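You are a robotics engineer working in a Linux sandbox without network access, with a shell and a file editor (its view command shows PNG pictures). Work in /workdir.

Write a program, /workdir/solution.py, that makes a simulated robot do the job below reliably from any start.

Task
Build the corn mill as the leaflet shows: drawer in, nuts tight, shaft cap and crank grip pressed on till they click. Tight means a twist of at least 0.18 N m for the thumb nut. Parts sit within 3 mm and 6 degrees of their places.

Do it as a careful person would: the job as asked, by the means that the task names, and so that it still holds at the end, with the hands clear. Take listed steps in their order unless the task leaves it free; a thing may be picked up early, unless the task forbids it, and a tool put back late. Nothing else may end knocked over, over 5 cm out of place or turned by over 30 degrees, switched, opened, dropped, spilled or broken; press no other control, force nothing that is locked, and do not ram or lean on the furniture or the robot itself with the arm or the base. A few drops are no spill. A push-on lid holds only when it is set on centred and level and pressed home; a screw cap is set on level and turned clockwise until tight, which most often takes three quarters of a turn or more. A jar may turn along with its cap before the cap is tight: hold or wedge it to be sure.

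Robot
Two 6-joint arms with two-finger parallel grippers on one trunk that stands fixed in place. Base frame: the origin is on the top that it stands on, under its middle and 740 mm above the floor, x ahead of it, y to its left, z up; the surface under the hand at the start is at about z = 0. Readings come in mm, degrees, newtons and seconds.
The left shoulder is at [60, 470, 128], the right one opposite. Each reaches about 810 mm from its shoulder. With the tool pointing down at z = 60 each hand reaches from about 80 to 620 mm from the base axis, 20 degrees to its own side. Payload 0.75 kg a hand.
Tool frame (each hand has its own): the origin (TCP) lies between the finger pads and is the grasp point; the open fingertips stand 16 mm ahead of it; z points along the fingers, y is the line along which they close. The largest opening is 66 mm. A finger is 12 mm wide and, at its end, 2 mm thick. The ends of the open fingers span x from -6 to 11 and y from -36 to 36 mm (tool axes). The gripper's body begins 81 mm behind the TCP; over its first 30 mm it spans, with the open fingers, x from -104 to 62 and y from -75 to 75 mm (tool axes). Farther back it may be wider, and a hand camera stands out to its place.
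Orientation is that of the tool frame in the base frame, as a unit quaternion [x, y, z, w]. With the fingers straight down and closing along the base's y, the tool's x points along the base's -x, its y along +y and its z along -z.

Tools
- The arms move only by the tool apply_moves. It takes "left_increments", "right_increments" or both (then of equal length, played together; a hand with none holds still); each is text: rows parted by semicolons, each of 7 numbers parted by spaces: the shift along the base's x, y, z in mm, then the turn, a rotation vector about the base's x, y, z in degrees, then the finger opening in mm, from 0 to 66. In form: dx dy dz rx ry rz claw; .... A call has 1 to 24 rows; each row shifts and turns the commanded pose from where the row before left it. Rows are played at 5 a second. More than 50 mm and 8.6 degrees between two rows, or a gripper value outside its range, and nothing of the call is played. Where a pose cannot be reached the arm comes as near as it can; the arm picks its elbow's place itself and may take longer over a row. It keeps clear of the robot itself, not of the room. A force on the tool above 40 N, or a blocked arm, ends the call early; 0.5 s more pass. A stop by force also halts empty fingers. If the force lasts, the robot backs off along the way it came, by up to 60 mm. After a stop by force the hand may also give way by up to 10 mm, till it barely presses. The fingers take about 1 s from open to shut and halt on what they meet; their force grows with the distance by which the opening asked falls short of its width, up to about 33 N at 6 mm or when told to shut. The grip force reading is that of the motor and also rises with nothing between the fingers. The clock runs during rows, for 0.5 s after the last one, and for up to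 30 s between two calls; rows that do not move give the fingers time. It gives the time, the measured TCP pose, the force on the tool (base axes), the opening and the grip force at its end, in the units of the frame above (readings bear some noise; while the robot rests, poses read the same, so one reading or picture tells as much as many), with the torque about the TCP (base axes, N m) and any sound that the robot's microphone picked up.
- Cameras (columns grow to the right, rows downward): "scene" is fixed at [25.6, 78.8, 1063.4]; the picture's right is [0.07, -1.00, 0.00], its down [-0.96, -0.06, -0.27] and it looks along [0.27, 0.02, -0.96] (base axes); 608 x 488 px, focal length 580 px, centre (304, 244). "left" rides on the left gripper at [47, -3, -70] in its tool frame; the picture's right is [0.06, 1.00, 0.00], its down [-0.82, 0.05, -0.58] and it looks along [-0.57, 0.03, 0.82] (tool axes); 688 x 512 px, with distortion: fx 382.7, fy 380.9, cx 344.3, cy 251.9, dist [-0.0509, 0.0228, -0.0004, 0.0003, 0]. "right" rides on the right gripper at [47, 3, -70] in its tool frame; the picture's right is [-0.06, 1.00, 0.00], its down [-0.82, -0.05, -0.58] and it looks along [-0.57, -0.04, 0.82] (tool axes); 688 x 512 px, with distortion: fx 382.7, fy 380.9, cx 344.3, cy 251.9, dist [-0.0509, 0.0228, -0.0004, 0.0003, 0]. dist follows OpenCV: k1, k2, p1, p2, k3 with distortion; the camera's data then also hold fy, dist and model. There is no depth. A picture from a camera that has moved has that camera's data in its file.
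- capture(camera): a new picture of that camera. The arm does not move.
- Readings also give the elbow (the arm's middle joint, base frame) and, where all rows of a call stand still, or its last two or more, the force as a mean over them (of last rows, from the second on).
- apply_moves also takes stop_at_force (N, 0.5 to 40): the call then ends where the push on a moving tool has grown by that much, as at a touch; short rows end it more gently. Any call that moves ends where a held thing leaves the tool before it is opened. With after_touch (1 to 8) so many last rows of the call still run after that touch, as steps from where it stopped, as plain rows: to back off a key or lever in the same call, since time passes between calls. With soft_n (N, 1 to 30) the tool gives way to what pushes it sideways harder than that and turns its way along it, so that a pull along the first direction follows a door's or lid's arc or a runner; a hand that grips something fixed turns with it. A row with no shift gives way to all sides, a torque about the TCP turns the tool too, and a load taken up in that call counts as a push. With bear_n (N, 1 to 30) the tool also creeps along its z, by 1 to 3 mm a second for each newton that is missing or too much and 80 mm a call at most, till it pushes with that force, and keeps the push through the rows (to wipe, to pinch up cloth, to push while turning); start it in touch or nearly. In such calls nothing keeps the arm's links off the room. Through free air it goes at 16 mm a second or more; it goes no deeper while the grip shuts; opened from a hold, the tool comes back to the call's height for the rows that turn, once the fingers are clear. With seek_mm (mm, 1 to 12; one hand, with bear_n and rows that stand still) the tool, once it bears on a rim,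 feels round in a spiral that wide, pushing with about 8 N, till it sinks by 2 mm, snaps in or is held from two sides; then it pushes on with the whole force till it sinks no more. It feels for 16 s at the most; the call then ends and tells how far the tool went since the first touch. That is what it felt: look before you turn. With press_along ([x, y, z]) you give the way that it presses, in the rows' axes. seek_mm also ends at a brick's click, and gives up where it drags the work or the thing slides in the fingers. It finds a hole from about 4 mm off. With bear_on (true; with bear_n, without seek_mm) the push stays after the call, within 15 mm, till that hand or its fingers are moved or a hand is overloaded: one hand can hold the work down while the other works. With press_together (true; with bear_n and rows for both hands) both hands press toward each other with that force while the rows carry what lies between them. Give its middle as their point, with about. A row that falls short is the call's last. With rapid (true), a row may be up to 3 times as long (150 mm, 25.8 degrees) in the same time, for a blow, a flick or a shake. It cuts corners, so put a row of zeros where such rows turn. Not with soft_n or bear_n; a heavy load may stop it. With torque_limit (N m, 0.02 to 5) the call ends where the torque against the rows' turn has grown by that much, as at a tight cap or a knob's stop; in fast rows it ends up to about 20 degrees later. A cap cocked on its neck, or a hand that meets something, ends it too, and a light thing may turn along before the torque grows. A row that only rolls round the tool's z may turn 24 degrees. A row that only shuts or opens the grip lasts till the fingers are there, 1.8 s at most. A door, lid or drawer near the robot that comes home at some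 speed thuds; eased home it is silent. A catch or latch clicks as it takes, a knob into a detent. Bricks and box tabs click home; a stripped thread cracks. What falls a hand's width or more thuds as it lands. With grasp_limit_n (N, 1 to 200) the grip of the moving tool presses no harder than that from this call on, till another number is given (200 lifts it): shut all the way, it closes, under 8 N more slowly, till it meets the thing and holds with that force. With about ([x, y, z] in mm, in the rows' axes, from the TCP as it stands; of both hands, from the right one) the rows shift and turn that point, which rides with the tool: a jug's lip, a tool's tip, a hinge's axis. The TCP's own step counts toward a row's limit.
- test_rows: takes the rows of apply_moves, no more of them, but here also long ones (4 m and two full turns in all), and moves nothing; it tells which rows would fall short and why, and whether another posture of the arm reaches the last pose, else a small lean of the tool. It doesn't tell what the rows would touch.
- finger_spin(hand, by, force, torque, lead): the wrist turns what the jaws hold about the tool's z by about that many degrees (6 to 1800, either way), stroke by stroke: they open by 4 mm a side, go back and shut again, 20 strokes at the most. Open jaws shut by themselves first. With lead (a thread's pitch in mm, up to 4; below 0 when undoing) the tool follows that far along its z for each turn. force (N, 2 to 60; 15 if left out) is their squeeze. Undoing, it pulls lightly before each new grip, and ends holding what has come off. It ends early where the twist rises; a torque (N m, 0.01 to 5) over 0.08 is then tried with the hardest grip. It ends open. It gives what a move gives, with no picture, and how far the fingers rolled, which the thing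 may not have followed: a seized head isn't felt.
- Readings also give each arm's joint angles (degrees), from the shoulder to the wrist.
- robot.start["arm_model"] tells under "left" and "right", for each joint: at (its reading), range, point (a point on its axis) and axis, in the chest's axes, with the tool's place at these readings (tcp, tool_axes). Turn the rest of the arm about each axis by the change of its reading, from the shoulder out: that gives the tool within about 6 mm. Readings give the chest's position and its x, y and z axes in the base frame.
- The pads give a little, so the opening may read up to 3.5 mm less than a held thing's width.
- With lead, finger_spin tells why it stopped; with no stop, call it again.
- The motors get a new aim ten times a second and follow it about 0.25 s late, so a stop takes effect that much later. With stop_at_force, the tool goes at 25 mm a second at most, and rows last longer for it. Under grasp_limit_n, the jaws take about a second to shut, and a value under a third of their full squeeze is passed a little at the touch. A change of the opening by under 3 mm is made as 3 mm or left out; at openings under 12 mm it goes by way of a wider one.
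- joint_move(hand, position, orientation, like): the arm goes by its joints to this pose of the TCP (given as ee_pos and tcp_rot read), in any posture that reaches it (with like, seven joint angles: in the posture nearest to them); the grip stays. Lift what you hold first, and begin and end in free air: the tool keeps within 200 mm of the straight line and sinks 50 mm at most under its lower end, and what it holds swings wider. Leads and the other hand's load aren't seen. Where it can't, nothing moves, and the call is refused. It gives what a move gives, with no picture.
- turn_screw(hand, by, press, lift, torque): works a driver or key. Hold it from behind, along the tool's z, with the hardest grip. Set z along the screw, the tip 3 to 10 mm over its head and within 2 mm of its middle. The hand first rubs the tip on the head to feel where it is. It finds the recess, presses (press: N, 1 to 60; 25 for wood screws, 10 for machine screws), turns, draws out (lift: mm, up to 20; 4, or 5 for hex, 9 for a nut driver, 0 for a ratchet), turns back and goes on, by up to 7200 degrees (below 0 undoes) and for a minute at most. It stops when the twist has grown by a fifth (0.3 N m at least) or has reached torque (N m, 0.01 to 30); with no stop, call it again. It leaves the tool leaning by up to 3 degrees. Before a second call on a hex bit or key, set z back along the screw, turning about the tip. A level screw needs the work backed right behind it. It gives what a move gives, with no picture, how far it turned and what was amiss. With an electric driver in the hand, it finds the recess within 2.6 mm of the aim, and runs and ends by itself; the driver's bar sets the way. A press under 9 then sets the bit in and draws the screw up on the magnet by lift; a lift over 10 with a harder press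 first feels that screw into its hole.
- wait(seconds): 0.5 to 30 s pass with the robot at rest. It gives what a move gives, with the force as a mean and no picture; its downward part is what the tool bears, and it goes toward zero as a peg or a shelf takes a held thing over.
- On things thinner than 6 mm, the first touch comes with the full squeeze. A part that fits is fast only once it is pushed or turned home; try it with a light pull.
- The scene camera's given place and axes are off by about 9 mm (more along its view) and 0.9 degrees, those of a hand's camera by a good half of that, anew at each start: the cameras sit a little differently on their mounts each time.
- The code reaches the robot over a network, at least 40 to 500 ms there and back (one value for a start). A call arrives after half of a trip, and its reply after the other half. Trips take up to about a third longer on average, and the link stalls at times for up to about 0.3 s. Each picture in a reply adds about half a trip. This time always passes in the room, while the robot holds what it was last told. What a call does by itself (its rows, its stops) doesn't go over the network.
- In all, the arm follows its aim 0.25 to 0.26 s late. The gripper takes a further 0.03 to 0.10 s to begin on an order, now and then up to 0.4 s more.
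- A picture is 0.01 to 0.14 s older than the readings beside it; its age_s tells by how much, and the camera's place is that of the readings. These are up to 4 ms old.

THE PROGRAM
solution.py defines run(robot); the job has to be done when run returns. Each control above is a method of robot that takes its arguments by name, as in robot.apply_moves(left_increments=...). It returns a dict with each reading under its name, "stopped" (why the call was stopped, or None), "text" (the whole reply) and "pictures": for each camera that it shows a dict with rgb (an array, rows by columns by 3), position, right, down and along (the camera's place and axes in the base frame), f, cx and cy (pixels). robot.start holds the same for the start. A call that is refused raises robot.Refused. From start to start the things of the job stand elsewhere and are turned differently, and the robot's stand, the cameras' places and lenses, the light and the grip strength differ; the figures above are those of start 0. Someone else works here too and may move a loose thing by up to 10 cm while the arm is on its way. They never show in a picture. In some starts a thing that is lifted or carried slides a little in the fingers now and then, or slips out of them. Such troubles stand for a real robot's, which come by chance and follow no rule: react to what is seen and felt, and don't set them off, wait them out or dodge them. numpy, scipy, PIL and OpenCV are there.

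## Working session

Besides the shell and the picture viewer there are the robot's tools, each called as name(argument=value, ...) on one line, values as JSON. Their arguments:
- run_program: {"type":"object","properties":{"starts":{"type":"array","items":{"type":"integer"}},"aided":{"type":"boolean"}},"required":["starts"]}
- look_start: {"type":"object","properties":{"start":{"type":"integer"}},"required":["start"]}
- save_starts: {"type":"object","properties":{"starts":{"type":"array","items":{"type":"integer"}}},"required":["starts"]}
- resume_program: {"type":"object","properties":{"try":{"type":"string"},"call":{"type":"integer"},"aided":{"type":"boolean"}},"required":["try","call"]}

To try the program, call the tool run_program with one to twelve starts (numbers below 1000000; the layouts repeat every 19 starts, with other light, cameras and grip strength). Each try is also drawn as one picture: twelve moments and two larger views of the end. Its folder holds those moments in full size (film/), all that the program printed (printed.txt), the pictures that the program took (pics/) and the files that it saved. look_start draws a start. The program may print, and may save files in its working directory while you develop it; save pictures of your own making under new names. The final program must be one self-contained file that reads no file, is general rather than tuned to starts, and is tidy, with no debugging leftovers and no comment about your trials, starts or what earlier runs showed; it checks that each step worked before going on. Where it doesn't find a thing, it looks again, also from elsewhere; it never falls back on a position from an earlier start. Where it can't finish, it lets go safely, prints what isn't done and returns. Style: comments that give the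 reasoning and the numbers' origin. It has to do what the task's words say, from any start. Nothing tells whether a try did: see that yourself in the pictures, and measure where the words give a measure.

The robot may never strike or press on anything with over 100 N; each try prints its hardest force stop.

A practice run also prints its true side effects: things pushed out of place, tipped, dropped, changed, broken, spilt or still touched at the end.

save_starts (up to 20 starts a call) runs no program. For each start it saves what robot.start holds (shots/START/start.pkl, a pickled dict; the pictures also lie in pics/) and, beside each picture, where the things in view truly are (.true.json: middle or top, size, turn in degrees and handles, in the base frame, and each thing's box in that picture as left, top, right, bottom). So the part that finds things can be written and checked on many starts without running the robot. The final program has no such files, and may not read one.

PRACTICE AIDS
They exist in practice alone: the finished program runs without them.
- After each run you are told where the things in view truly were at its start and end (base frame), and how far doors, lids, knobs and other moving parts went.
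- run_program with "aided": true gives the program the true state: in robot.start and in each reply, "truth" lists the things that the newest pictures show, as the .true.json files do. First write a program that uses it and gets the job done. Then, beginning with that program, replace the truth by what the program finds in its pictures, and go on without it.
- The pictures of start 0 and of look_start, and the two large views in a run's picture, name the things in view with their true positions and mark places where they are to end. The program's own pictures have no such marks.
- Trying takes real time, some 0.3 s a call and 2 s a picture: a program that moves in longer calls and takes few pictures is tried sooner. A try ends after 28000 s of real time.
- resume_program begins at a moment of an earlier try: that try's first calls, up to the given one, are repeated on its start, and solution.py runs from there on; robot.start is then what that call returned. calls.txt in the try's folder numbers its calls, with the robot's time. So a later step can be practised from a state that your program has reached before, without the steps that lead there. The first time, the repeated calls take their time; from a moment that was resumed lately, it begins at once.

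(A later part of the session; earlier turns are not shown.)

```bash
cd /workdir && cat src/80_job.py
```

```text
# ---------------------------------------------------------------------------------------- the job

DRAWER_SEAT = upright(0, -17.5, 13.3)
SHAFT_TOP = 216.0     # with the shaft on its spring
CRANK_YAW = -30.0     # in the leaflet's view from above it points 30 degrees to the front of the bridge
# Sideways offsets (mm) to try, one after the other, when a hole does not take its pin.
PROBES = [np.zeros(3)] * 2 + [r * heading(a + 20 * r) for r, step in ((1.2, 90), (2.4, 60)) for a in range(0, 360, step)]


def at(x, z, yaw=0.0):
    return upright(x, 0, z, yaw)


class Job(Stand):
    def __init__(self, robot):
        super().__init__(robot)
        self.snapped = []    # the push fits that have been heard to go home

    def ready(self, thing):
        """See to it that the mill is known, and that a part stands where the left hand can take it."""
        if self.mill.place is None:
            self.find_mill()
        for last in [False] * 5 + [True]:
            if thing.place is None:
                self.search([thing], thing.haunt[:3] * (1, 1, 0))
            takers = [arm for arm in self.arms if self.can_take(arm, thing)]
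            if takers or thing.fitted:
                break
            if last:
                raise Trouble(f"the {thing.kind.name} cannot be stood up")
            self.right_up(thing)
        if self.right in takers and (self.left not in takers or self.left.range_to(thing.at) > 560):
            self.hand_over(thing)

    def seat(self, thing, seat):
        thing.seat, thing.place = seat, self.mill.place @ seat

    # The drawer

    def pusher(self, y, z=30.0):
        """The easiest pose with the fingertips at a point in front of the drawer's knob."""
        blocks = self.blocks(*self.trays, *(part for part in self.parts if part.kind is DRAWER))
        tools = [pinch(carry(self.mill.place, (0, y, z)), yaw_of(self.mill.place) + 90 + yaw) for yaw in (0, 180, 90, -90)]
        costs = [self.awkwardness(self.left, tool, 30, 0, blocks) + 8 * k for k, tool in enumerate(tools)]
        if min(costs) == np.inf:
            raise Trouble("the left hand cannot get in front of the drawer")
        return tools[int(np.argmin(costs))]

    def front_picture(self):
        """A picture of the mill's front from as straight before it as the wrist can turn."""
        arm, knob = self.left, carry(self.mill.place, (0, -80, 10))
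        for aside in (0, 25, -25, 50, -50, 70, -70):
            toward = yaw_of(self.mill.place) + 90 + aside
            point = knob - 30 * heading(toward)
            side = wrap(toward - bearing(point - arm.shoulder))
            view = self.look_at(arm, point, side, 125) if abs(side) < 160 else None
            if view is not None:
                return self.checked(view)
        raise Trouble("the mill's front cannot be looked at")

    def feed_drawer(self, drawer):
        """Hold the drawer by its front wall and feed it into the opening, which leaves it only 2 mm
        all round, out of the camera's sight. So it goes in askew, an upper corner first, with 6 mm
        of room. That corner is then borne against the opening's, where it stays while the
        drawer is set straight. The deck stops the inner finger when 34 mm are still to go."""
        arm = self.left

        def inside(depth, out=-2.0, askew=0.0):
            corner = pose(turn([0, 0, 6 * askew]) @ turn([-10 * askew, 0, 0]), (53.3 + min(out, 1.5), depth - 65, 66 + out))
            return self.mill.place @ corner @ pose(at=(-51, -70.5, -49))

        self.ready(drawer)
        self.place_mill(True)
        self.front_picture()
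        hold, _ = self.choose(arm, drawer, [inside(-14, -6, 1)], 40)
        self.pick(arm, drawer, hold)
        self.travel(arm, shifted(inside(-16, -6, 1), 30 * UP) @ inverse(arm.hold))
        self.check_held(snap(arm))
        arm.go(inside(-12, -6, 1) @ inverse(arm.hold), 15)
        arm.settle(inside(-8, -6, 1) @ inverse(arm.hold), carry(arm.hold, (51, 70, 49)), 0.9, 5)
        try:
            for stage in ((7, -6, 1), (7, 3, 1), (12, 3, 0.6), (18, 2, 0.3), (28, 0, 0), (22, -2, 0)):
                arm.go(inside(*stage) @ inverse(arm.hold), 8, learn=False)
                note("feed", stage, gap(inverse(self.mill.place) @ arm.tool @ arm.hold, inverse(self.mill.place) @ inside(*stage)), arm.force)
            # If it is in, the opening's sides keep the wrist from swinging it, and that joint lags.
            lags = []
            for angle in (4, -8, 4):
                arm.roll(angle, 2)
                lags.append(arm.order[5] - arm.q[5])
            note("swing", np.array(lags))
            if lags[0] - lags[1] < 1.2:
                raise Trouble("the drawer has not found its opening")
            for depth in (45, 65, 84):
                arm.go(inside(depth, -2.5) @ inverse(arm.hold), 12, learn=False)
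                note("feed", depth, gap(inverse(self.mill.place) @ arm.tool @ arm.hold, inverse(self.mill.place) @ inside(depth)), arm.force)
        except Trouble:
            # It has to be out from under the deck before the hand may rise.
            if arm.held is not None:
                arm.go(inside(-25, -3) @ inverse(arm.hold), 10, learn=False)
            raise
        self.let_go(arm, 50)
        self.seat(drawer, shifted(DRAWER_SEAT, (0, -36, 0)))

    def drawer_gap(self, drawer):
        """Measure how far the drawer stands out of its opening; None if it is not seen there."""
        view, offs = self.front_picture(), np.arange(-3, 100, 0.5)
        places = [self.mill.place @ shifted(DRAWER_SEAT, (0, -off, 0)) for off in offs]
        k, score = self.best_of(view, drawer, places)
        # The empty opening has much the same edges, but no brass knob.
        knob = view.read(view.coloured(BRASS), view.project(carry(places[k], circle(0, -63, 30, 5)))).mean()
        note("drawer gap", offs[k], score, knob, view=view, items=[(DRAWER.shape, places[k], self.screens(view, drawer))])
        if score < (0.3 if knob > 0.4 else 0.5):
            return None
        self.seat(drawer, shifted(DRAWER_SEAT, (0, -offs[k] * (offs[k] > 1.5), 0)))
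        return offs[k]

    def close_drawer(self, drawer):
        """Push the drawer home by its knob with the shut fingers, and see that it is."""
        arm = self.left
        for give in (6.0, 9.0, 12.0):
            start = drawer.seat[1, 3] - 98
            tool, inward = self.pusher(start), self.mill.place[:3, 1]
            self.travel(arm, tool, 0)
            left = arm.advance(shifted(tool, (-96 - start) * inward), inward, 6.0, give, press=True, learn=False)
            note("push", left, arm.force)
            arm.go(shifted(arm.tool, 15 * UP - 20 * inward), 20)
            off = self.drawer_gap(drawer)
            if off is None:
                drawer.lose()
                raise Trouble("the drawer is not seen in its opening")
            if off <= 1.5:
                return
        raise Trouble("the drawer does not close")

    def put_drawer_in(self, drawer):
        if self.mill.place is None:
            self.find_mill()
        if drawer.place is None and np.linalg.norm(drawer.haunt[:2] - self.mill.at[:2]) < 130:
            self.drawer_gap(drawer)    # lost so near, it may be in the opening
        if not drawer.fitted:
            self.feed_drawer(drawer)
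        self.close_drawer(drawer)
        self.slides = 0

    # Parts that go on from above

    def thread(self, seat, gate):
        """Bring the held part's hole over the tip of a pin, at the height `gate`, and down past it."""
        arm, above = self.left, gate - seat[2, 3]
        for probe in PROBES:
            self.check_held(self.mill_picture(arm))
            goal = shifted(self.mill.place @ seat, probe) @ inverse(arm.hold)
            arm.settle(shifted(goal, (above + 3) * UP), arm.hold[:3, 3], 0.6, 7)
            note("over", gap(arm.tool, shifted(goal, (above + 3) * UP)))
            left = arm.advance(shifted(goal, (above - 8) * UP), -UP, 2.5, 7.0, learn=False)
            note("gate", gate, probe[:2], left, arm.force)
            if left < 2:
                return
            arm.go(shifted(goal, (above + 8) * UP), 10, learn=False)
        raise Trouble(f"the {arm.held.kind.name} does not go over its pin")

    def bring(self, thing, seat, gates, cost=lambda tool: 0.0):
        """Fetch a part and lower it over the pins' tips, at the heights `gates`, onto a seat in the
        mill. Tell that seat, turned as the part has been set on."""
        arm = self.left
        self.ready(thing)
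        places = [self.mill.place @ seat @ upright(0, 0, 0, yaw) for yaw in np.arange(0, 360, thing.kind.period)]
        inward, rise = self.mill.at - places[0][:3, 3], gates[0] - seat[2, 3] + 10

        def costs(tool):
            # Off the middle, the camera should look toward the mill so as to see enough of it.
            away = abs(wrap(bearing(-tool[:3, 0]) - bearing(inward))) if np.hypot(*inward[:2]) > 20 else 0.0
            return cost(tool) + away / 8

        hold, place = self.choose(arm, thing, places, rise, costs)
        seat = inverse(self.mill.place) @ place
        self.pick(arm, thing, hold)
        self.travel(arm, shifted(self.mill.place @ seat, rise * UP) @ inverse(arm.hold))
        for gate in gates:
            goal = shifted(self.mill.place @ seat, (gate - seat[2, 3] + 10) * UP) @ inverse(arm.hold)
            if arm.tool[2, 3] > goal[2, 3] + 8:
                arm.go(goal, 12, learn=False)
            self.thread(seat, gate)
        goal = self.mill.place @ seat @ inverse(arm.hold)
        if arm.tool[2, 3] > goal[2, 3] + 14:
            arm.go(shifted(goal, 8 * UP), 10, learn=False)
        # Should it jam on the way, it mostly slides on once it is let go; the picture will tell.
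        left = arm.advance(goal, -UP, 3.0, 8.0, learn=False)
        note("seat", left, arm.force)
        return seat

    def check_seat(self, thing):
        """See that a part sits where it should. One picture that shows it there is enough; what
        seems amiss in one is looked at from other sides."""
        arm, high = self.left, None
        for side in (None, 0, 50, -50):
            view = snap(arm) if side is None else self.look_at(arm, thing.at + thing.kind.height * UP / 2, side, 150)
            if view is None:
                continue
            found = self.sight_fitted(self.checked(view), thing)
            if found.share > 0.33 and found.count > 8:
                if found.place[2, 3] < thing.at[2] + 3.6:
                    return
                high = found.place
        if high is None:
            thing.lose()
            raise Trouble(f"the {thing.kind.name} is not seen on the mill")
        self.seat(thing, shifted(thing.seat, (high[2, 3] - thing.at[2]) * UP))
        raise Trouble(f"the {thing.kind.name} sticks above its seat")

    def release(self, thing, seat):
        self.let_go(self.left, 30)
        self.seat(thing, seat)
        self.check_seat(thing)

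    def stack(self, thing, seat, gates, fall=0.0, cost=lambda tool: 0.0):
        """Set a part on. Where the hand cannot follow it right down, it slides the last `fall` mm."""
        self.release(thing, shifted(self.bring(thing, shifted(seat, fall * UP), gates, cost), -fall * UP))

    def screw_on(self, nut, seat):
        """The nut slides down its rod till 7 mm above the bridge, where it takes the thread, of
        about 1.1 mm pitch. From there it is turned by strokes of the wrist, some seven of them."""
        arm, claw = self.left, NUT.width + 10
        if not nut.fitted or nut.seat[2, 3] > seat[2, 3] + 10:
            self.stack(nut, shifted(seat, 7 * UP), [ROD_TOP], 2, lambda tool: 99 * (180 - lean_of(tool)))
        if self.mill.place is None:
            self.find_mill()

        def over(yaw, rise=0.0):
            # The fingertips stay 8 mm above the bridge, on which they must not catch.
            return pointing(carry(self.mill.place @ seat, (0, 0, 24 + rise)), yaw)

        def take_nut(roll):
            # A nut held off the wrist's axis drags the whole mill round, so each grip is aimed anew.
            arm.roll(facing - arm.q[5])
            self.mill_picture(arm)
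            arm.roll(roll - arm.q[5])
            arm.settle(over(bearing(-arm.tool[:3, 0])), (0, 0, 10), 0.6, 5)
            note("aim", gap(arm.tool, over(bearing(-arm.tool[:3, 0]))), self.mill.at[:2], yaw_of(self.mill.place))
            if abs(arm.grip(0) - NUT.width) > 3.5:
                arm.grip(claw)
                raise Trouble("the fingers did not close on the thumb nut")

        def free_nut():
            arm.relax()
            arm.grip(claw)

        def holds_twist():
            # 0.18 N m is asked; about 0.06 of the reading is the wrist's own friction.
            twists = []
            while len(twists) < 18 and max(twists, default=0) < 0.33:
                arm.roll(-2, 2)
                twists.append(arm.twist)
            note("tight", np.array(twists) * 100, arm.width)
            return max(twists) > 0.27

        inward = bearing(self.mill.at - nut.at)
        yaw = min((inward + aside for aside in (0, 20, -20)), key=lambda a: self.awkwardness(arm, over(a), 20, claw, self.blocks(nut)))
        self.travel(arm, over(yaw, 20), claw)
        arm.go(over(yaw, 3), 12)
        facing = arm.q[5]
        for _ in range(13):
            take_nut(166)
            stopped = arm.roll(-166 - arm.q[5], torque_limit=0.12)
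            note("stroke", arm.q[5], bool(stopped), arm.width)
            free_nut()
            if stopped:
                take_nut(np.clip(facing, -110, 160))
                tight = holds_twist()
                free_nut()
                if tight:
                    break
        else:
            raise Trouble("the thumb nut turns without getting tight")
        arm.roll(facing - arm.q[5])
        arm.go(shifted(arm.tool, 26 * UP), 20)
        self.seat(nut, seat)
        self.check_seat(nut)

    def fit_crank(self, crank, seat):
        """The crank's hexagon has only 2 degrees of play. So it is borne down on the shaft's and
        turned till it drops on, within a sixth of a turn; then both are turned to their place."""
        arm = self.left
        rest = shifted(seat, 19 * UP) @ upright(0, 0, 0, -30)
        self.bring(crank, rest, [SHAFT_TOP], lambda tool: 0 if arm.joints_for(tool, 601.0) is None else max(0, abs(arm.joints_for(tool, 601.0)[5]) - 80))

        def aim(yaw, z):
            return self.mill.place @ seat @ upright(0, 0, z, yaw) @ inverse(arm.hold)

        def height():
            return (inverse(self.mill.place @ seat) @ arm.tool @ arm.hold)[2, 3]

        for yaw in (*range(-30, 41, 5), *range(35, -41, -5)):
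            arm.go(aim(yaw, 9), 5, learn=False)
            note("hex", yaw, height(), arm.force)
            if height() < 13.5:
                break
        else:
            raise Trouble("the crank does not drop on the shaft's hexagon")
        left = arm.advance(aim(yaw, 0), -UP, 3.0, 8.0, learn=False)
        note("crank seat", left)
        if left > 5:
            raise Trouble("the crank sticks on the shaft")
        arm.go(aim(0, 1), 10, learn=False)
        self.check_held(self.mill_picture(arm))
        arm.go(aim(0, 1), 10, learn=False)
        self.release(crank, seat)

    def measure_crank(self, crank):
        """The crank turns freely with the shaft and sags on it, so it is measured whenever that
        counts. Tell where the tip of its pin is in the mill."""
        if self.mill.place is None:
            self.find_mill()
        for side in (0, 45, -45):
            view = self.look_at(self.left, carry(crank.place, (THROW / 2, 0, 8)), side, 125)
            if view is None:
                continue
            self.checked(view)
            places = [crank.place @ upright(0, 0, 0, yaw) for yaw in range(-180, 180, 2)]
            guess, behind = places[self.best_of(view, crank, places)[0]], self.screens(view, crank)
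            found = fit([view], CRANK.shape, guess, doubt_at(guess, guess, (0.5, 0.5, 1.0), (1.0, 2.5, 3.0)), behind, (5, 3, 2))
            seen = inverse(self.mill.place) @ found.place
            note("crank", found.share, found.count, yaw_of(seen), carry(seen, (THROW, 0, 24)), view=view, items=[(CRANK.shape, found.place, behind)])
            if found.share > 0.4 and found.count > 25:
                self.seat(crank, at(0, crank.seat[2, 3], yaw_of(seen)))
                return carry(seen, (THROW, 0, 24))
        raise Trouble("the crank is not seen on the shaft")

    def press_on(self, thing, seat, gate):
        """Set a push fit on its pin and press, about 3 N harder each time, till it snaps."""
        arm = self.left
        if thing not in self.snapped:
            snaps = arm.snaps
            seat = shifted(self.bring(thing, shifted(seat, 2 * UP), [gate]), -2 * UP)
            goal = self.mill.place @ seat @ inverse(arm.hold)
            for depth in np.arange(3, 37, 3):
                if arm.snaps > snaps or arm.move(shifted(goal, -depth * UP), 10, learn=False):
                    break
                note("press", depth, gap(arm.tool, goal)[:3], arm.force, arm.reply.get("heard"))
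            self.let_go(arm, 30)
            self.seat(thing, seat)
            if arm.snaps == snaps:
                raise Trouble(f"the {thing.kind.name} does not snap on")
            self.snapped.append(thing)

    def press_grip_on(self, grip, crank):
        self.ready(grip)
        x, y, tip = self.measure_crank(crank)
        self.press_on(grip, upright(x, y, tip - 16), tip)

    def turn_crank(self, grip, crank):
        """Should the pressing have turned the crank, lead it back by its grip."""
        arm = self.left
        for _ in range(4):
            x, y, tip = self.measure_crank(crank)
            self.seat(grip, upright(x, y, tip - 16))
            off = wrap(CRANK_YAW - yaw_of(crank.seat))
            if abs(off) < 1.8:    # 2.5 mm at the grip
                return
            hold, _ = self.choose(arm, grip, [grip.place], 20, lambda tool: 99 * (180 - lean_of(tool)))
            tool = grip.place @ hold
            self.travel(arm, drawn_back(tool, hover(grip, tool)), opening(GRIP))
            arm.settle(tool, within=0.9, tries=4)
            arm.grip(0)
            for angle in np.linspace(0, off, 2 + int(abs(off) / 6))[1:]:
                goal = nudged(tool, np.r_[np.zeros(5), angle], self.mill.at)
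                arm.go(pose(tool[:3, :3], goal[:3, 3]), 6, learn=False)
            arm.settle(pose(tool[:3, :3], goal[:3, 3]), within=0.7, tries=4)
            arm.relax()
            arm.grip(opening(GRIP))
            arm.go(shifted(arm.tool, 35 * UP), 20)
        raise Trouble("the crank does not stay at its angle")

    def check_drawer(self, drawer):
        if self.mill.place is None:
            self.find_mill()
        off = self.drawer_gap(drawer)
        if off is None:
            raise Trouble("the drawer is not seen in its opening")
        if off > 1.5:
            self.close_drawer(drawer)

    # The whole

    def steps(self):
        drawer, spring, shaft, ring, hopper, pillar, other_pillar, bridge, nut, other_nut, collar, crank, grip, cap = self.parts
        return [("find the parts", self.find_all),
                ("put the drawer in", self.put_drawer_in, drawer),
                ("place the body", self.place_mill, False),
                ("set the spring on", self.stack, spring, at(0, 76), [PIN_TOP], 9),
                ("set the burr shaft on", self.stack, shaft, at(0, 90), [PIN_TOP]),
                ("set the ring burr on", self.stack, ring, at(0, 76), [SHAFT_TOP, 117], 23),
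                ("set the hopper on", self.stack, hopper, at(0, 86), [SHAFT_TOP, 116]),
                ("set the first pillar on", self.stack, pillar, at(ROD, 76), [ROD_TOP]),
                ("set the second pillar on", self.stack, other_pillar, at(-ROD, 76), [ROD_TOP]),
                ("set the bridge on", self.stack, bridge, at(0, 154), [SHAFT_TOP, ROD_TOP]),
                ("tighten the first nut", self.screw_on, nut, at(ROD, 166)),
                ("tighten the second nut", self.screw_on, other_nut, at(-ROD, 166)),
                ("set the collar on", self.stack, collar, at(0, 166), [SHAFT_TOP]),
                ("set the crank on", self.fit_crank, crank, at(0, 188, CRANK_YAW)),
                ("press the shaft cap on", self.press_on, cap, at(0, 206), SHAFT_TOP),
                ("press the crank grip on", self.press_grip_on, grip, crank),
                ("turn the crank to its place", self.turn_crank, grip, crank),
                ("see that the drawer has stayed in", self.check_drawer, drawer)]

    def recover(self):
        """Empty both hands and lift them."""
        for arm in self.arms:
            if arm.held is not None:
                self.set_down(arm)
            self.rise(arm)

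    def attempt(self, step, *arguments):
        for last in [False] * 5 + [True]:
            try:
                self.recover()
                return step(*arguments)
            except Trouble as trouble:
                note("TROUBLE", trouble)
                if last:
                    raise

    def park(self):
        """Leave both hands empty and well clear of the mill."""
        self.recover()
        for arm in self.arms:
            self.clear_for(arm)
```

```bash
cd /workdir && cat src/50_arm.py src/55_room.py
```

```text
# ------------------------------------------------------------------------------------------- arms

JOINTS = [0, 1, 3, 4, 5, 6]    # the third of the seven readings belongs to no joint


class Trouble(Exception):
    """A step did not go as meant."""


class Chain:
    """An arm's kinematics, from the model that the robot gives at the start."""

    def __init__(self, start, hand):
        model = start["arm_model"][hand]
        chest = pose(np.array(start["chest axes"], float).T, start["chest position"])
        self.at, self.range = (np.array(model[k], float)[JOINTS] for k in ("at", "range"))
        self.points = carry(chest, np.array(model["point"])[JOINTS])
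        self.axes = unit(np.array(model["axis"])[JOINTS] @ chest[:3, :3].T)
        u, _, v = np.linalg.svd(np.array(model["tool_axes"]).T)
        self.tool = chest @ pose(u @ v, model["tcp"])
        self.cross = np.array([np.cross(np.eye(3), a) for a in self.axes])

    def forward(self, q):
        """The tool's pose, how it moves with a degree of each joint, and where the joints are."""
        T, points, axes = np.eye(4), np.zeros((6, 3)), np.zeros((6, 3))
        for k, a in enumerate(np.radians(q - self.at)):
            points[k], axes[k] = T[:3, :3] @ self.points[k] + T[:3, 3], T[:3, :3] @ self.axes[k]
            rot = np.eye(3) + np.sin(a) * self.cross[k] + (1 - np.cos(a)) * self.cross[k] @ self.cross[k]
            T = T @ pose(rot, self.points[k] - rot @ self.points[k])
        T = T @ self.tool
        return T, np.vstack([np.radians(np.cross(axes, T[:3, 3] - points).T), axes.T]), points

    def solve(self, goal, q):
        """The joint angles nearest to q that give this pose, or None."""
        for _ in range(40):
            T, slope, _ = self.forward(q)
            miss = gap(goal, T)
            if np.abs(miss).max() < 0.003:
                return wrap(q)
            step = np.linalg.solve(slope.T @ slope + 1e-4 * np.eye(6), slope.T @ miss)
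            q = q + step * min(1.0, 15 / np.abs(step).max())
        return None


class Arm:
    """One arm. Its joints rest anywhere within a band of friction round their orders, so it keeps
    track of that band and orders each joint to the band's far side. `errors` holds what the
    pictures have told about the readings: six joint offsets and the camera's misplacement."""

    def __init__(self, robot, hand):
        self.robot, self.hand = robot, hand
        self.chain = Chain(robot.start, hand)
        self.shoulder = self.chain.points[1]
        self.errors = np.zeros(12)
        self.mount = None                                         # the camera's pose in the tool frame
        self.held, self.hold = None, None                         # a thing, and its pose in the tool frame
        self.band = np.array([0.1, 0.7, 0.1, 0.15, 0.15, 0.1])    # half widths, degrees
        self.droop = np.zeros(6)                                  # the band's middle less the order
        self.misses = []                                          # poses at which it bumped, or failed to grip
        self.snaps = 0                                            # how often something was heard to snap in
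        self.take(robot.start)
        self.order, self.claw = self.q.copy(), min(self.width, 66.0)

    def take(self, reply):
        self.reply = reply
        self.snaps += any(word in str(reply.get("heard")) for word in ("snap", "click"))
        self.read = pose(Rotation.from_quat(reply[self.hand + "_tcp_rot"]).as_matrix(), reply[self.hand + "_ee_pos"])
        self.width = reply[self.hand + "_grip_width"]
        self.force = np.array(reply[self.hand + "_force"], float)
        self.twist = reply[self.hand + "_wrist_torque"][2]
        # The TCP's place is read more finely than the joints, so it refines them.
        q = np.array(reply[self.hand + "_joint angles"], float)[JOINTS]
        T, slope, _ = self.chain.forward(q)
        self.q = q + np.linalg.pinv(slope[:3]) @ (self.read[:3, 3] - T[:3, 3])
        return reply

    def truly(self, q):
        """Where the tool is when the joints read q."""
        return self.chain.forward(q + self.errors[:6])[0] @ nudged(np.eye(4), self.errors[6:])

    @property
    def tool(self):
        return self.truly(self.q)

    def range_to(self, point):
        return float(np.linalg.norm((point - self.shoulder)[:2]))

    def joints_for(self, goal, stretch=594.0):
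        """The readings at which the tool has this pose, or None. The wrist, 200 mm behind the TCP,
        is kept within `stretch` of the shoulder; the straight arm would give 606 mm."""
        wrist = carry(goal, (0, 0, -200))
        if np.linalg.norm(wrist - self.shoulder) > stretch or self.range_to(wrist) < 110:
            return None
        # Start from an elbow-up posture that faces the goal.
        near = np.array([bearing(wrist - self.shoulder) * self.chain.axes[0, 2], 0, 80, 0, 80, 0.0])
        T, slope, _ = self.chain.forward(near)
        near[5] = gap(goal, T)[3:] @ slope[3:, 5]
        q = self.chain.solve(goal @ inverse(nudged(np.eye(4), self.errors[6:])), near)
        if q is None:
            return None
        q = q - self.errors[:6]
        inside = np.all((q > self.chain.range[:, 0] + 4) & (q < self.chain.range[:, 1] - 4))
        return q if inside and q[4] > 15 and q[0] > -80 else None    # it does not go behind its shoulder

    def call(self, name, **arguments):
        try:
            return self.take(getattr(self.robot, name)(**arguments))
        except self.robot.Refused as refusal:
            self.order = self.q - self.droop
            raise Trouble(f"the robot refused a move: {refusal}") from refusal

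    def play(self, steps, claw=None, **options):
        """Play rows of six numbers each; tell why they were stopped, if they were."""
        self.claw = self.claw if claw is None else float(np.clip(claw, 0, 66))
        rows = [" ".join(f"{x:.3f}" for x in (*step, self.claw)) for step in steps]
        for k in range(0, len(rows), 24):
            reply = self.call("apply_moves", **{self.hand + "_increments": ";".join(rows[k:k + 24])}, **options)
            if reply["stopped"]:
                note("stopped", reply["stopped"], self.width, self.force)
                self.order = self.q.copy()
                if self.held is not None:
                    self.call("wait", seconds=1.0)    # time for the fingers to shut, if they are empty
                break
        if self.held is not None and self.claw == 0 and self.width < 0.8:
            thing, self.held = self.held, None
            thing.place = self.tool @ self.hold
            thing.lose()
            raise Trouble(f"the {thing.kind.name} slipped out of the {self.hand} hand")
        return reply["stopped"]

    def between(self, a, b, shares):
        """Poses on the way from joints a to joints b. The TCP goes straight, and the tool turns as
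        it would if all joints moved evenly, which keeps the wrist within its range."""
        first, last = (self.chain.forward(q)[0][:3, 3] for q in (a, b))
        return [pose(self.chain.forward(a + s * (b - a))[0][:3, :3], first + s * (last - first)) for s in shares]

    def steer(self, q, pace=45.0, learn=True, **options):
        """Go to where the joints read q, easing in and out, by `pace` mm a row at most."""
        way = np.where(np.abs(q - self.q) > 0.04, np.sign(q - self.q), 0)
        order = np.where(way != 0, q - self.droop + way * self.band, self.order)
        marks = self.between(self.order, order, np.linspace(0, 1, 9))
        steps = np.array([gap(b, a) for a, b in zip(marks, marks[1:])]).reshape(8, 2, 3)
        length, angle = 8 * np.linalg.norm(steps, axis=2).max(axis=0)
        s = np.linspace(0, 1, 2 + int(1.5 * max(length / pace, angle / 8.2)))
        poses = self.between(self.order, order, s * s * (3 - 2 * s))
        before, self.order = self.q, order
        stopped = self.play([gap(b, a) for a, b in zip(poses, poses[1:])] + [np.zeros(6)], **options)
        if learn and not stopped:
            self.learn(before, way)
        return stopped

    def learn(self, before, way):
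        lag = self.q - self.order
        moved = (self.q - before) * way > 0.05
        middle = np.where(moved, lag + way * self.band, np.clip(self.droop, lag - self.band, lag + self.band))
        # After a long move the load is a new one; after a short one half the miss is chance.
        self.droop = self.droop + (middle - self.droop) * (1.0 if np.abs(self.q - before).max() > 6 else 0.5)

    def move(self, goal, pace=45.0, **options):
        q = self.joints_for(goal, 601.0)
        if q is None:
            raise Trouble(f"the {self.hand} hand cannot reach {np.round(goal[:3, 3])}")
        return self.steer(q, pace, **options)

    def go(self, goal, pace=45.0, **options):
        """A move that has to run to its end. If it does not, the hand backs off the way it came."""
        before, stopped = self.q, self.move(goal, pace, **options)
        if stopped:
            self.misses.append(goal)
            self.steer(self.q + (before - self.q) * min(1.0, 15 / (np.abs(before - self.q).max() + 0.1)), 12, learn=False)
            raise Trouble(f"the {self.hand} hand was stopped: {stopped}")

    def settle(self, goal, point=(0, 0, 16), within=0.6, tries=6):
        """Creep up to a pose till a point of the tool frame is that near its place, sideways."""
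        for _ in range(tries):
            miss = carry(goal, point) - carry(self.tool, point)
            if np.hypot(*miss[:2]) < within and abs(miss[2]) < 1 + within and np.abs(gap(goal, self.tool)[3:]).max() < 0.4 + within / 2:
                break
            self.go(goal, 20)

    def advance(self, goal, way, step, give, press=False, learn=True):
        """Go on to a pose in short steps along `way`; with `press`, till something bears against
        the hand. Tell how far short of the pose it came. The arm gives by about 1 mm a newton,
        so it is taken as held up once it lags by `give` mm."""
        lead = left = (goal - self.tool)[:3, 3] @ way
        while True:
            lead, droop = max(lead - step, -give - 3 if press else min(-1.0, lead - 2)), self.droop
            self.go(shifted(goal, -lead * way), 14, learn=learn)
            left = (goal - self.tool)[:3, 3] @ way
            if left - lead > 2:
                self.droop = droop
            if left - lead > give or left < (-3 if press else 1) or lead <= -give - 3:
                return left

    def relax(self):
        """Stop pushing: order the joints to where they are."""
        poses = self.between(self.order, self.q - self.droop, (0, 0.5, 1))
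        self.order = self.q - self.droop
        self.play([gap(b, a) for a, b in zip(poses, poses[1:])])

    def roll(self, angle, step=23.5, **options):
        """Turn the hand about its own axis, by the last joint alone."""
        rows = max(1, int(np.ceil(abs(angle) / step)))
        axis = self.chain.forward(self.order)[1][3:, 5]
        self.order = self.order + np.r_[np.zeros(5), angle]
        return self.play([np.r_[0, 0, 0, axis * angle / rows]] * rows + [np.zeros(6)], **options)

    def grip(self, claw):
        self.play([np.zeros(6)], claw)
        return self.width


# -------------------------------------------------------------------------------------- clearance

# Blocks are rows of x, y, yaw, half length, half width, corner radius and top.
MAST = [(0, 0, 0, 0, 0, 52, 70), (0, 0, 0, 0, 0, 34, 130), (-35, 0, 0, 0, 0, 30, 240), (-80, 0, 0, 0, 0, 30, 700)]


class Thing:
    """One real part or tray: where it was last seen, and whether it sits in the mill."""

    def __init__(self, kind, place=None):
        self.kind, self.place = kind, place
        self.seat = None       # its pose in the mill, once it is on it
        self.rest = None       # where it stood last on the table
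        self.haunt = None      # once it is lost, a block within which it will be

    @property
    def fitted(self):
        return self.seat is not None

    @property
    def upright(self):
        return lean_of(self.place) < 20

    def lose(self, top=0.0):
        wide = np.linalg.norm(skin(self.kind)[:, :2], axis=1).max()
        self.haunt = np.array([*self.at[:2], 0, 0, 0, 100 + wide, max(top, self.kind.height + 4, min(2 * wide, 90))])
        self.place = self.seat = None

    @property
    def at(self):
        return self.place[:3, 3]

    def seen_as(self):
        return self.kind.shape.at(self.place)

    def blocks(self, place=None):
        place = self.place if place is None else place
        b = self.kind.blocks
        if place is None:
            return np.array([(0, 0, 0, 0, 0, 999, self.kind.height + 4) if self.haunt is None else self.haunt])
        if lean_of(place) > 20:
            # Lying, it is covered by discs.
            p = carry(place, skin(self.kind))
            return np.c_[p[:, :2], np.zeros((len(p), 3)), np.full(len(p), 4.0), p[:, 2]]
        p = carry(place, np.c_[b[:, :2], b[:, 5]])
        return np.c_[p[:, :2], np.full(len(b), yaw_of(place)), b[:, 2:5], p[:, 2]]


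@functools.lru_cache(None)
def skin(kind):
    """Points round a part's blocks, from its foot to their tops."""
    out = []
    for x, y, a, b, r, top in kind.blocks:
        us, vs = (np.linspace(-h, h, 1 + int(np.ceil(h / 6))) for h in (a, b))
        edge = [(u, v) for u in us for v in vs if abs(u) == a or abs(v) == b]
        ring = circle(0, 0, 0, r, max(4, int(r / 1.5)))[:-1, :2]
        flat = (np.array(edge)[:, None] + ring).reshape(-1, 2) + (x, y)
        out += [np.c_[flat, np.full(len(flat), z)] for z in np.linspace(0, top, 2 + int(top / 35))]
    return np.vstack(out)


@functools.lru_cache(None)
def hand_skin(width):
    """Points on the underside of a hand (tool frame): the wedge-shaped fingers, the rail that
    they run on, the housing beyond it and the camera before it; and, since it may lean, on its sides."""
    def sheet(x0, x1, y, z):
        return [(u, v, z) for u in np.linspace(x0, x1, 1 + int((x1 - x0) / 9)) for v in np.linspace(-y, y, 1 + int(y / 4.5))]
    points = sheet(-35, 30, 76, -81) + sheet(-105, -35, 30, -81) + sheet(36, 63, 16, -58)
    for z in (-98, -115, -135):
        points += sheet(-105, -105, 30, z) + sheet(63, 63, 16, z + 22) + [(x, y, z) for x in (-80, -55) for y in (-30, 30)]
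    points += [(x, y, -105) for x in (-35, -13, 8, 30) for y in (-76, 76)]
    for up in (0, 5, 10, 17, 25, 35, 45, 55, 70, 85):
        for x in np.linspace(max(-2 - 0.37 * up, -30), min(9 + 0.22 * up, 25), 3 + up // 15):
            points += [(x, side * (width / 2 + y), 16 - up) for side in (-1, 1) for y in (0, min(2 + 0.44 * up, 38))]
    return np.array(points)


def rooms(points, blocks):
    """How far each point stays clear of the blocks (below 0: it lies in one)."""
    d = points[..., None, :2] - blocks[:, :2]
    c, s = np.cos(np.radians(blocks[:, 2])), np.sin(np.radians(blocks[:, 2]))
    u = np.abs(d[..., 0] * c + d[..., 1] * s) - blocks[:, 3]
    v = np.abs(d[..., 1] * c - d[..., 0] * s) - blocks[:, 4]
    beside = np.hypot(np.maximum(u, 0), np.maximum(v, 0)) + np.minimum(np.maximum(u, v), 0) - blocks[:, 5]
    return np.maximum(beside, points[..., None, 2] - blocks[:, 6]).min(axis=-1, initial=np.inf)


def room(points, blocks):
    return float(rooms(points, blocks).min())


def table_room(points, blocks):
    """The same along the table, whatever the heights."""
    return rooms(points * (1, 1, 0) - 999 * UP, blocks)


def grid(xs, ys):
    return np.array([(x, y, 0.0) for x in xs for y in ys])


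def arm_room(arm, q, blocks):
    """The same for the wrist and the forearm, taken as 45 mm thick round their middle line."""
    T, _, joints = arm.chain.forward(q + arm.errors[:6])
    line = np.vstack([np.linspace(joints[2], joints[4], 12), np.linspace(joints[4], carry(T, (0, 0, -130)), 4)])
    return room(line, blocks) - 45
```

```bash
cd /workdir && cat src/78_hands.py src/90_run.py
```

```text
# ----------------------------------------------------------------------------- taking and putting

def opening(kind):
    return min(66.0, kind.width + 18)


def hover(thing, tool):
    """How far above its hold a hand waits, with the fingertips just over the thing's top."""
    return max(14.0, thing.blocks()[:, 6].max() + 14 - carry(tool, (3.5, 0, 16))[2])


# To stand a fallen part up: the point of it that is taken, its width there, and the lean from
# which it will drop back on its foot when let go, with some margin.
RIGHTING = {SPRING: ((0, 0, 7), 15.6, 28), SHAFT: ((0, 0, 58), 9.8, 8), RING: ((0, 0, 20), 47.6, 32), HOPPER: ((0, 0, 14), 55.8, 27),
            PILLAR: ((0, 0, 50), 15.8, 3), NUT: ((0, 0, 10), 24.7, 22), COLLAR: ((0, 0, 11), 33.4, 35), GRIP: ((0, 0, 26), 30.0, 15),
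            CAP: ((0, 0, 7), 18.0, 28), BRIDGE: ((0, 0, 6), 12.0, 45), CRANK: ((34, 0, 4), 11.0, 45)}
TWO_ENDED = (SPRING, RING, PILLAR, COLLAR, BRIDGE)    # these are the same either way up
# Steps from that point to others, by which a long part can be drawn out of a tight place.
CLEARING_STEPS = {SHAFT: np.outer((-10, 15, 40), UP), PILLAR: np.outer((-38, -11, 16), UP),
                  BRIDGE: np.outer((-40, 0, 40), heading(0)), CRANK: np.outer((-10, 25), heading(0))}


class Hands(Finder):
    def awkwardness(self, arm, tool, rise, width, blocks):
        """What speaks against working at this pose and `rise` above it: little room, a twisted
        wrist, a stretched arm, a leaning hand, a miss there before."""
        high = drawn_back(tool, rise)
        if arm.joints_for(high) is None:
            return np.inf
        space = min(self.clear(arm, T, width, blocks) for T in (tool, high))
        if space < 1:
            return np.inf
        q, stretch = arm.joints_for(tool, 601.0), np.linalg.norm(carry(high, (0, 0, -200)) - arm.shoulder)
        missed = sum(np.linalg.norm(gap(tool, other)) < 25 for other in arm.misses)
        return (2 * max(0, 10 - space) + abs(q[5]) / 25 + max(0, abs(q[5]) - 150) + abs(q[3]) / 6
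                + max(0, stretch - 560) / 3 + (180 - lean_of(tool)) / 3 + 60 * missed)

    def can_take(self, arm, thing):
        blocks, tools = self.blocks(thing, *self.trays), (thing.place @ hold for hold in thing.kind.holds)
        return thing.upright and any(self.awkwardness(arm, T, hover(thing, T), opening(thing.kind), blocks) < np.inf for T in tools)

    def choose(self, arm, thing, places, rise, extra=lambda tool: 0):
        """The best way to hold a thing, given where it is and the places where it may go."""
        kind, blocks = thing.kind, self.blocks(thing, *self.trays)
        costs, best = {}, (np.inf, None, None)
        for hold in kind.holds:
            tool = thing.place @ hold
            if (180 - lean_of(tool)) / 1.5 > best[0]:
                continue
            first = self.awkwardness(arm, tool, hover(thing, tool), opening(kind), blocks)
            for place in places if first < best[0] else ():
                tool = place @ hold
                key = tuple(np.round(tool[:3].ravel(), 1))
                if key not in costs:
                    costs[key] = self.awkwardness(arm, tool, rise, kind.width + 9, blocks) + extra(tool)
                if first + costs[key] < best[0]:
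                    best = (first + costs[key], hold, place)
        if best[1] is None:
            raise Trouble(f"the {arm.hand} hand finds no way to take the {kind.name}")
        return best[1:]

    def take(self, arm, thing, hold, widths, rise):
        """Come down `rise` mm with open fingers and close them on a thing, whose width lies
        between two values."""
        goal, claw = thing.place @ hold, arm.claw
        arm.settle(drawn_back(goal, rise - 6), within=1.5, tries=3)
        arm.go(drawn_back(goal, 3), 12)
        arm.settle(goal, within=0.9, tries=4)
        closed = arm.grip(0)
        if not max(0.8, min(widths) - 4.8) < closed < max(widths) + 4:
            arm.misses.append(goal)
            arm.grip(claw)
            arm.go(drawn_back(goal, rise), 20)
            thing.lose()
            raise Trouble(f"the fingers closed to {closed:.1f} mm on the {thing.kind.name}")
        # Closing centres the thing between the pads.
        arm.held, arm.hold = thing, inverse(arm.tool) @ thing.place
        arm.hold[1, 3] = inverse(hold)[1, 3]
        thing.rest, thing.seat = thing.rest if thing.fitted else thing.place, None

    def pick(self, arm, thing, hold):
        """Take a standing part and lift it clear of the tray's pegs."""
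        kind = thing.kind
        rise = hover(thing, thing.place @ hold)
        above = drawn_back(thing.place @ hold, rise)
        self.clear_for(arm)
        # Fingers that are nearly shut would hide most of a thing that is held by its wall.
        self.travel(arm, above, 66 if kind.width < 5 and self.clear(arm, above, 66, self.blocks()) > 5 else opening(kind))
        if not self.sight(snap(arm), thing):
            thing.lose()
            raise Trouble(f"the {kind.name} is no longer where it was")
        if arm.claw != opening(kind):
            arm.grip(opening(kind))
        self.take(arm, thing, hold, [kind.width], rise)
        arm.go(shifted(thing.place @ hold, 24 * UP), 15)

    def let_go(self, arm, rise):
        thing, tool = arm.held, arm.tool
        thing.place = tool @ arm.hold
        arm.relax()
        arm.grip(arm.width + 12)
        arm.held = None
        back = tool @ pose(at=(0, 0, -55))
        if thing.kind is HOPPER and arm.claw > 50 and arm.joints_for(back, 601.0) is not None:
            # It was held round its neck, and fingers that rose from there would tip the funnel over.
            arm.go(back, 15)
            tool, rise = back, rise - 30
        while rise > 0 and arm.joints_for(drawn_back(tool, rise), 601.0) is None:
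            rise -= 5
        arm.go(drawn_back(tool, max(rise, 0)), 20)

    def put(self, arm, place):
        """Stand the held thing on the table."""
        thing = arm.held
        thing.rest = place
        self.travel(arm, shifted(place, 14 * UP) @ inverse(arm.hold))
        self.sight_held(snap(arm))
        goal = place @ inverse(arm.hold)
        arm.go(shifted(goal, 5 * UP), 15)
        left = arm.advance(goal, -UP, 2.5, 4.0, press=True)
        note("put", left, arm.force)
        thing.place = place
        self.let_go(arm, hover(thing, goal))
        thing.place = shifted(place, (thing.at - place[:3, 3]) * (1, 1, 0))

    def spots(self, mill_at, blocks):
        """Points of the table that both hands reach, and what speaks against each as a place to
        hand over, with the mill at mill_at: a long reach, little room, the mill under the arm."""
        points = grid(range(105, 340, 15), range(-90, 100, 15))
        reach = np.max([np.linalg.norm((points - arm.shoulder)[:, :2], axis=1) for arm in self.arms], axis=0)
        space = table_room(points, blocks)
        to_mill = (np.asarray(mill_at)[..., None, :] - points)[..., :2]
        to_shoulder = unit((self.left.shoulder - points)[:, :2])
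        beside = np.abs(to_mill[..., 0] * to_shoulder[:, 1] - to_mill[..., 1] * to_shoulder[:, 0])
        apart = np.linalg.norm(to_mill, axis=-1)
        cost = (reach - 470) / 2 + 2 * np.maximum(0, reach - 530) + np.maximum(0, 65 - space) + np.maximum(0, 190 - apart)
        return points, cost + np.maximum(0, 100 - beside) / 3 + 999 * ((space < 35) | (apart < 135))

    def set_down(self, arm):
        """Get rid of a held part, if it can be done where it stood last. Should it have swung
        too far in the fingers to be stood up, it is laid down as it hangs."""
        thing, blocks = arm.held, self.blocks()
        mill_at = self.mill.haunt[:3] if self.mill.place is None else self.mill.at
        points, costs = self.spots(mill_at, self.blocks(self.mill))
        options = [(0.0, thing.rest)]
        for more, rot in ((30, thing.rest[:3, :3]), (200, (arm.tool @ arm.hold)[:3, :3])):
            for k, yaw in itertools.product(np.argsort(costs)[:24:4], range(0, 360, 30)):
                place = upright(*points[k], yaw) @ resting(thing.kind, rot)
                if room(carry(place, skin(thing.kind)), blocks) > 10:
                    options.append((more + costs[k] / 5, place))
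        blocks = self.blocks(*self.trays)
        _, place = min(options, key=lambda o: o[0] + self.awkwardness(arm, o[1] @ inverse(arm.hold), 20, arm.width + 12, blocks))
        self.put(arm, place)
        if lean_of(place) > 3:
            thing.lose()

    def hand_over(self, thing):
        """The right hand stands a part on the table where the left hand can take it."""
        blocks = self.blocks(thing)
        points, costs = self.spots(self.mill.at, self.blocks(thing, self.mill))
        for k in np.argsort(costs)[:24:3]:
            places = [upright(*points[k], yaw) for yaw in range(0, 360, 15)]
            places = [T for T in places if room(carry(T, skin(thing.kind)), blocks) > 15 and (
                thing.kind.round or all(self.left.joints_for(T @ hold) is not None for hold in thing.kind.holds))]
            try:
                hold, place = self.choose(self.right, thing, places, 35)
                self.choose(self.left, Thing(thing.kind, place), [place], 0)
            except Trouble:
                continue
            self.pick(self.right, thing, hold)
            return self.put(self.right, place)
        raise Trouble(f"there is no place to hand over the {thing.kind.name}")

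    def headroom(self, tool, width):
        """How far the hand, from a little above its fingertips on, stays over table and trays."""
        points = hand_skin(round(width))
        points = carry(tool, points[points[:, 2] < -12])
        return min(points[:, 2].min(), room(points, np.vstack([tray.blocks() for tray in self.trays])))

    def righting_holds(self, kind, place):
        """The ways to take a fallen part: the tool's pose, the level axis about which the part has
        to be turned up, and how far the hand leans about that axis against the turn."""
        middle = carry(place, RIGHTING[kind][0])
        if lean_of(place) < 160:
            axes = [unit(np.cross(place[:3, 2], UP))]
        else:
            axes = [heading(a) for a in (range(0, 360, 30) if kind.round else yaw_of(place) + np.array([0, 180]))]
        # A round part is taken across its axis, so the hand can lean; a long one only from above.
        for axis, lean, side in itertools.product(axes, (0, 15, 25, 35, 43) if kind.round else (0,), (-90, 90)):
            tool = self.reaching(middle, turn(-lean * axis) @ pinch((0, 0, 0), bearing(axis) + side + 90 * (not kind.round))[:3, :3])
            # The hopper's funnel is in the way of fingers that come from its side.
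            if kind is not HOPPER or tool[:3, 2] @ place[:3, 2] > -0.45:
                yield tool, axis, lean, side

    def reaching(self, point, rot):
        """The pose of a hand, turned so, whose fingertips reach 7 mm past a point, or as far as
        the table lets them."""
        tool = pose(rot, point) @ pose(at=(-3.5, 0, -9))
        return shifted(tool, UP * max(0.0, self.floor(point[None])[0] + 2 - carry(tool, [(-2, 0, 16), (9, 0, 16)])[:, 2].min()))

    def low_awkwardness(self, arm, tool, rise, claw, blocks):
        return self.awkwardness(arm, tool, rise, claw, blocks) if self.headroom(tool, claw) > 4 else np.inf

    def lay_down(self, arm, thing, hold, rot, claw, next_holds=()):
        """The cost and the hand's pose of the easiest way to bring a held part, turned so, just over
        the table at a free spot; one of next_holds, if any are given, has to be possible there."""
        kind, blocks = thing.kind, self.blocks(thing)
        points, costs = self.spots(self.mill.at, self.blocks(thing, self.mill))
        costs = costs + 3 * np.maximum(0, 85 - table_room(points, blocks))
        place, options = resting(kind, rot), [(np.inf, None)]
        place = shifted(place, UP * max(0.0, 3 - carry(place @ hold, hand_skin(round(claw)))[:, 2].min()))
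        place = shifted(place, -carry(place, LOOKS[kind][2]) * (1, 1, 0))
        for k, yaw in itertools.product(np.argsort(costs)[:21:5], range(0, 360, 30)):
            there = upright(*points[k], yaw) @ place
            if room(carry(there, skin(kind)), blocks) > 10:
                cost = self.low_awkwardness(arm, there @ hold, hover(Thing(kind, there), there @ hold) + 10, claw, blocks) + costs[k] / 5
                if next_holds and cost < np.inf:
                    cost += min([200] + [self.low_awkwardness(arm, there @ other, 30, claw, blocks) for other in next_holds])
                options.append((cost, there @ hold))
        return min(options, key=lambda option: option[0])

    def righting_plans(self, arm, thing, place):
        """Ever better plans that turn a part, lying at this place, most nearly by a quarter turn
        toward upright: cost, that place, the part's width, the hand's poses to take and to leave it."""
        kind, loose = thing.kind, self.blocks(thing, *self.trays)
        _, width, slack = RIGHTING[kind]
        need, best, known, claw = min(lean_of(place), 96.0), np.inf, {}, min(66.0, width + 17)
        for tool, axis, lean, side in self.righting_holds(kind, place):
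            first = self.low_awkwardness(arm, tool, hover(thing, tool), claw, loose)
            for angle in {min(need, lean + more) for more in (30, 40, 47, 53)}:
                cost = first + 2 * (need - angle)
                if cost < best and need - angle <= slack + 6 * (need > 95.9):
                    key = (lean, side, angle, kind.round or round(bearing(axis)))
                    if key not in known:
                        known[key] = self.lay_down(arm, thing, inverse(place) @ tool, turn(angle * axis) @ place[:3, :3], claw)
                    if cost + known[key][0] < best:
                        best = cost + known[key][0]
                        yield best, place, [width], tool, known[key][1]

    def clearing_plans(self, arm, thing):
        """Plans, as above, that take a part anyhow and only carry it to where there is more room."""
        kind, place, loose = thing.kind, thing.place, self.blocks(thing, *self.trays)
        points, ways = carry(place, skin(kind)), []
        middles = [carry(place, np.add(RIGHTING[kind][0], step)) for step in CLEARING_STEPS.get(kind, [0])]
        for middle, yaw, lean in itertools.product(middles, range(0, 360, 15), (0, 20, -20, 40, -40)):
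            near = points[np.abs((points - middle) @ heading(yaw)) < 30]
            width = max(np.ptp(near @ heading(yaw + 90)), RIGHTING[kind][1])
            if width < RIGHTING[kind][1] + 15:
                tool = self.reaching(middle, pinch((0, 0, 0), yaw, lean)[:3, :3])
                ways.append((self.low_awkwardness(arm, tool, hover(thing, tool), min(66.0, width + 17), loose) + width, tool, width))
        leaning = [] if thing.upright else [way[0] for way in self.righting_holds(kind, place) if way[2] > 30 or not kind.round]
        after = [inverse(place) @ tool for tool in leaning[:4]]
        for first, tool, width in sorted(ways, key=lambda way: way[0])[:3]:
            cost, leave = self.lay_down(arm, thing, inverse(place) @ tool, place[:3, :3], min(66.0, width + 17), after)
            if first + cost < np.inf:
                yield first + cost, place, [8.0, width], tool, leave

    def right_up(self, thing):
        """Turn a fallen part by up to a quarter turn toward upright and set it down again, or at
        least get it out of a place that is too tight for that."""
        kind, plans = thing.kind, []
        arms = [arm for arm in self.arms if arm.range_to(thing.at) < 680 and kind in RIGHTING]
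        if not thing.upright:
            places = [thing.place] + [thing.place @ pose(turn([180, 0, 0]), kind.height * UP)] * (kind in TWO_ENDED)
            plans = [(*plan, arm) for arm in arms for place in places for plan in self.righting_plans(arm, thing, place)]
        plans = plans or [(*plan, arm) for arm in arms for plan in self.clearing_plans(arm, thing)]
        if not plans:
            raise Trouble(f"the {kind.name} cannot be taken where it lies")
        _, thing.place, widths, tool, leave, arm = min(plans, key=lambda plan: plan[0])
        note("righting", kind.name, arm.hand, min(p[0] for p in plans), widths, np.r_[lean_of(thing.place), 180 - lean_of(tool), 180 - lean_of(leave), lean_of(leave @ inverse(tool) @ thing.place)])
        hold = inverse(thing.place) @ tool
        self.clear_for(arm)
        view = self.look_at(arm, carry(thing.place, LOOKS[kind][2]), 0, 125)
        if view is not None and not self.sight(view, thing):
            thing.lose()
            raise Trouble(f"the {kind.name} is no longer where it lay")
        rise = hover(thing, thing.place @ hold)
        self.travel(arm, drawn_back(thing.place @ hold, rise), min(66.0, max(widths) + 17))
        self.take(arm, thing, hold, widths, rise)
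        arm.go(shifted(arm.tool, 24 * UP), 15)
        self.put(arm, leave @ inverse(hold))
        thing.lose()


def run(robot):
    job = Job(robot)
    steps = job.steps()
    try:
        while steps:
            job.attempt(*steps[0][1:])
            steps.pop(0)
    except Trouble as trouble:
        print(f"Stopped, since {trouble}. Not done: " + "; ".join(step[0] for step in steps) + ".")
    try:
        job.attempt(job.park)
    except Trouble as trouble:
        print(f"The hands are not parked, since {trouble}.")
    if not steps:
        print("The mill is built.")
```

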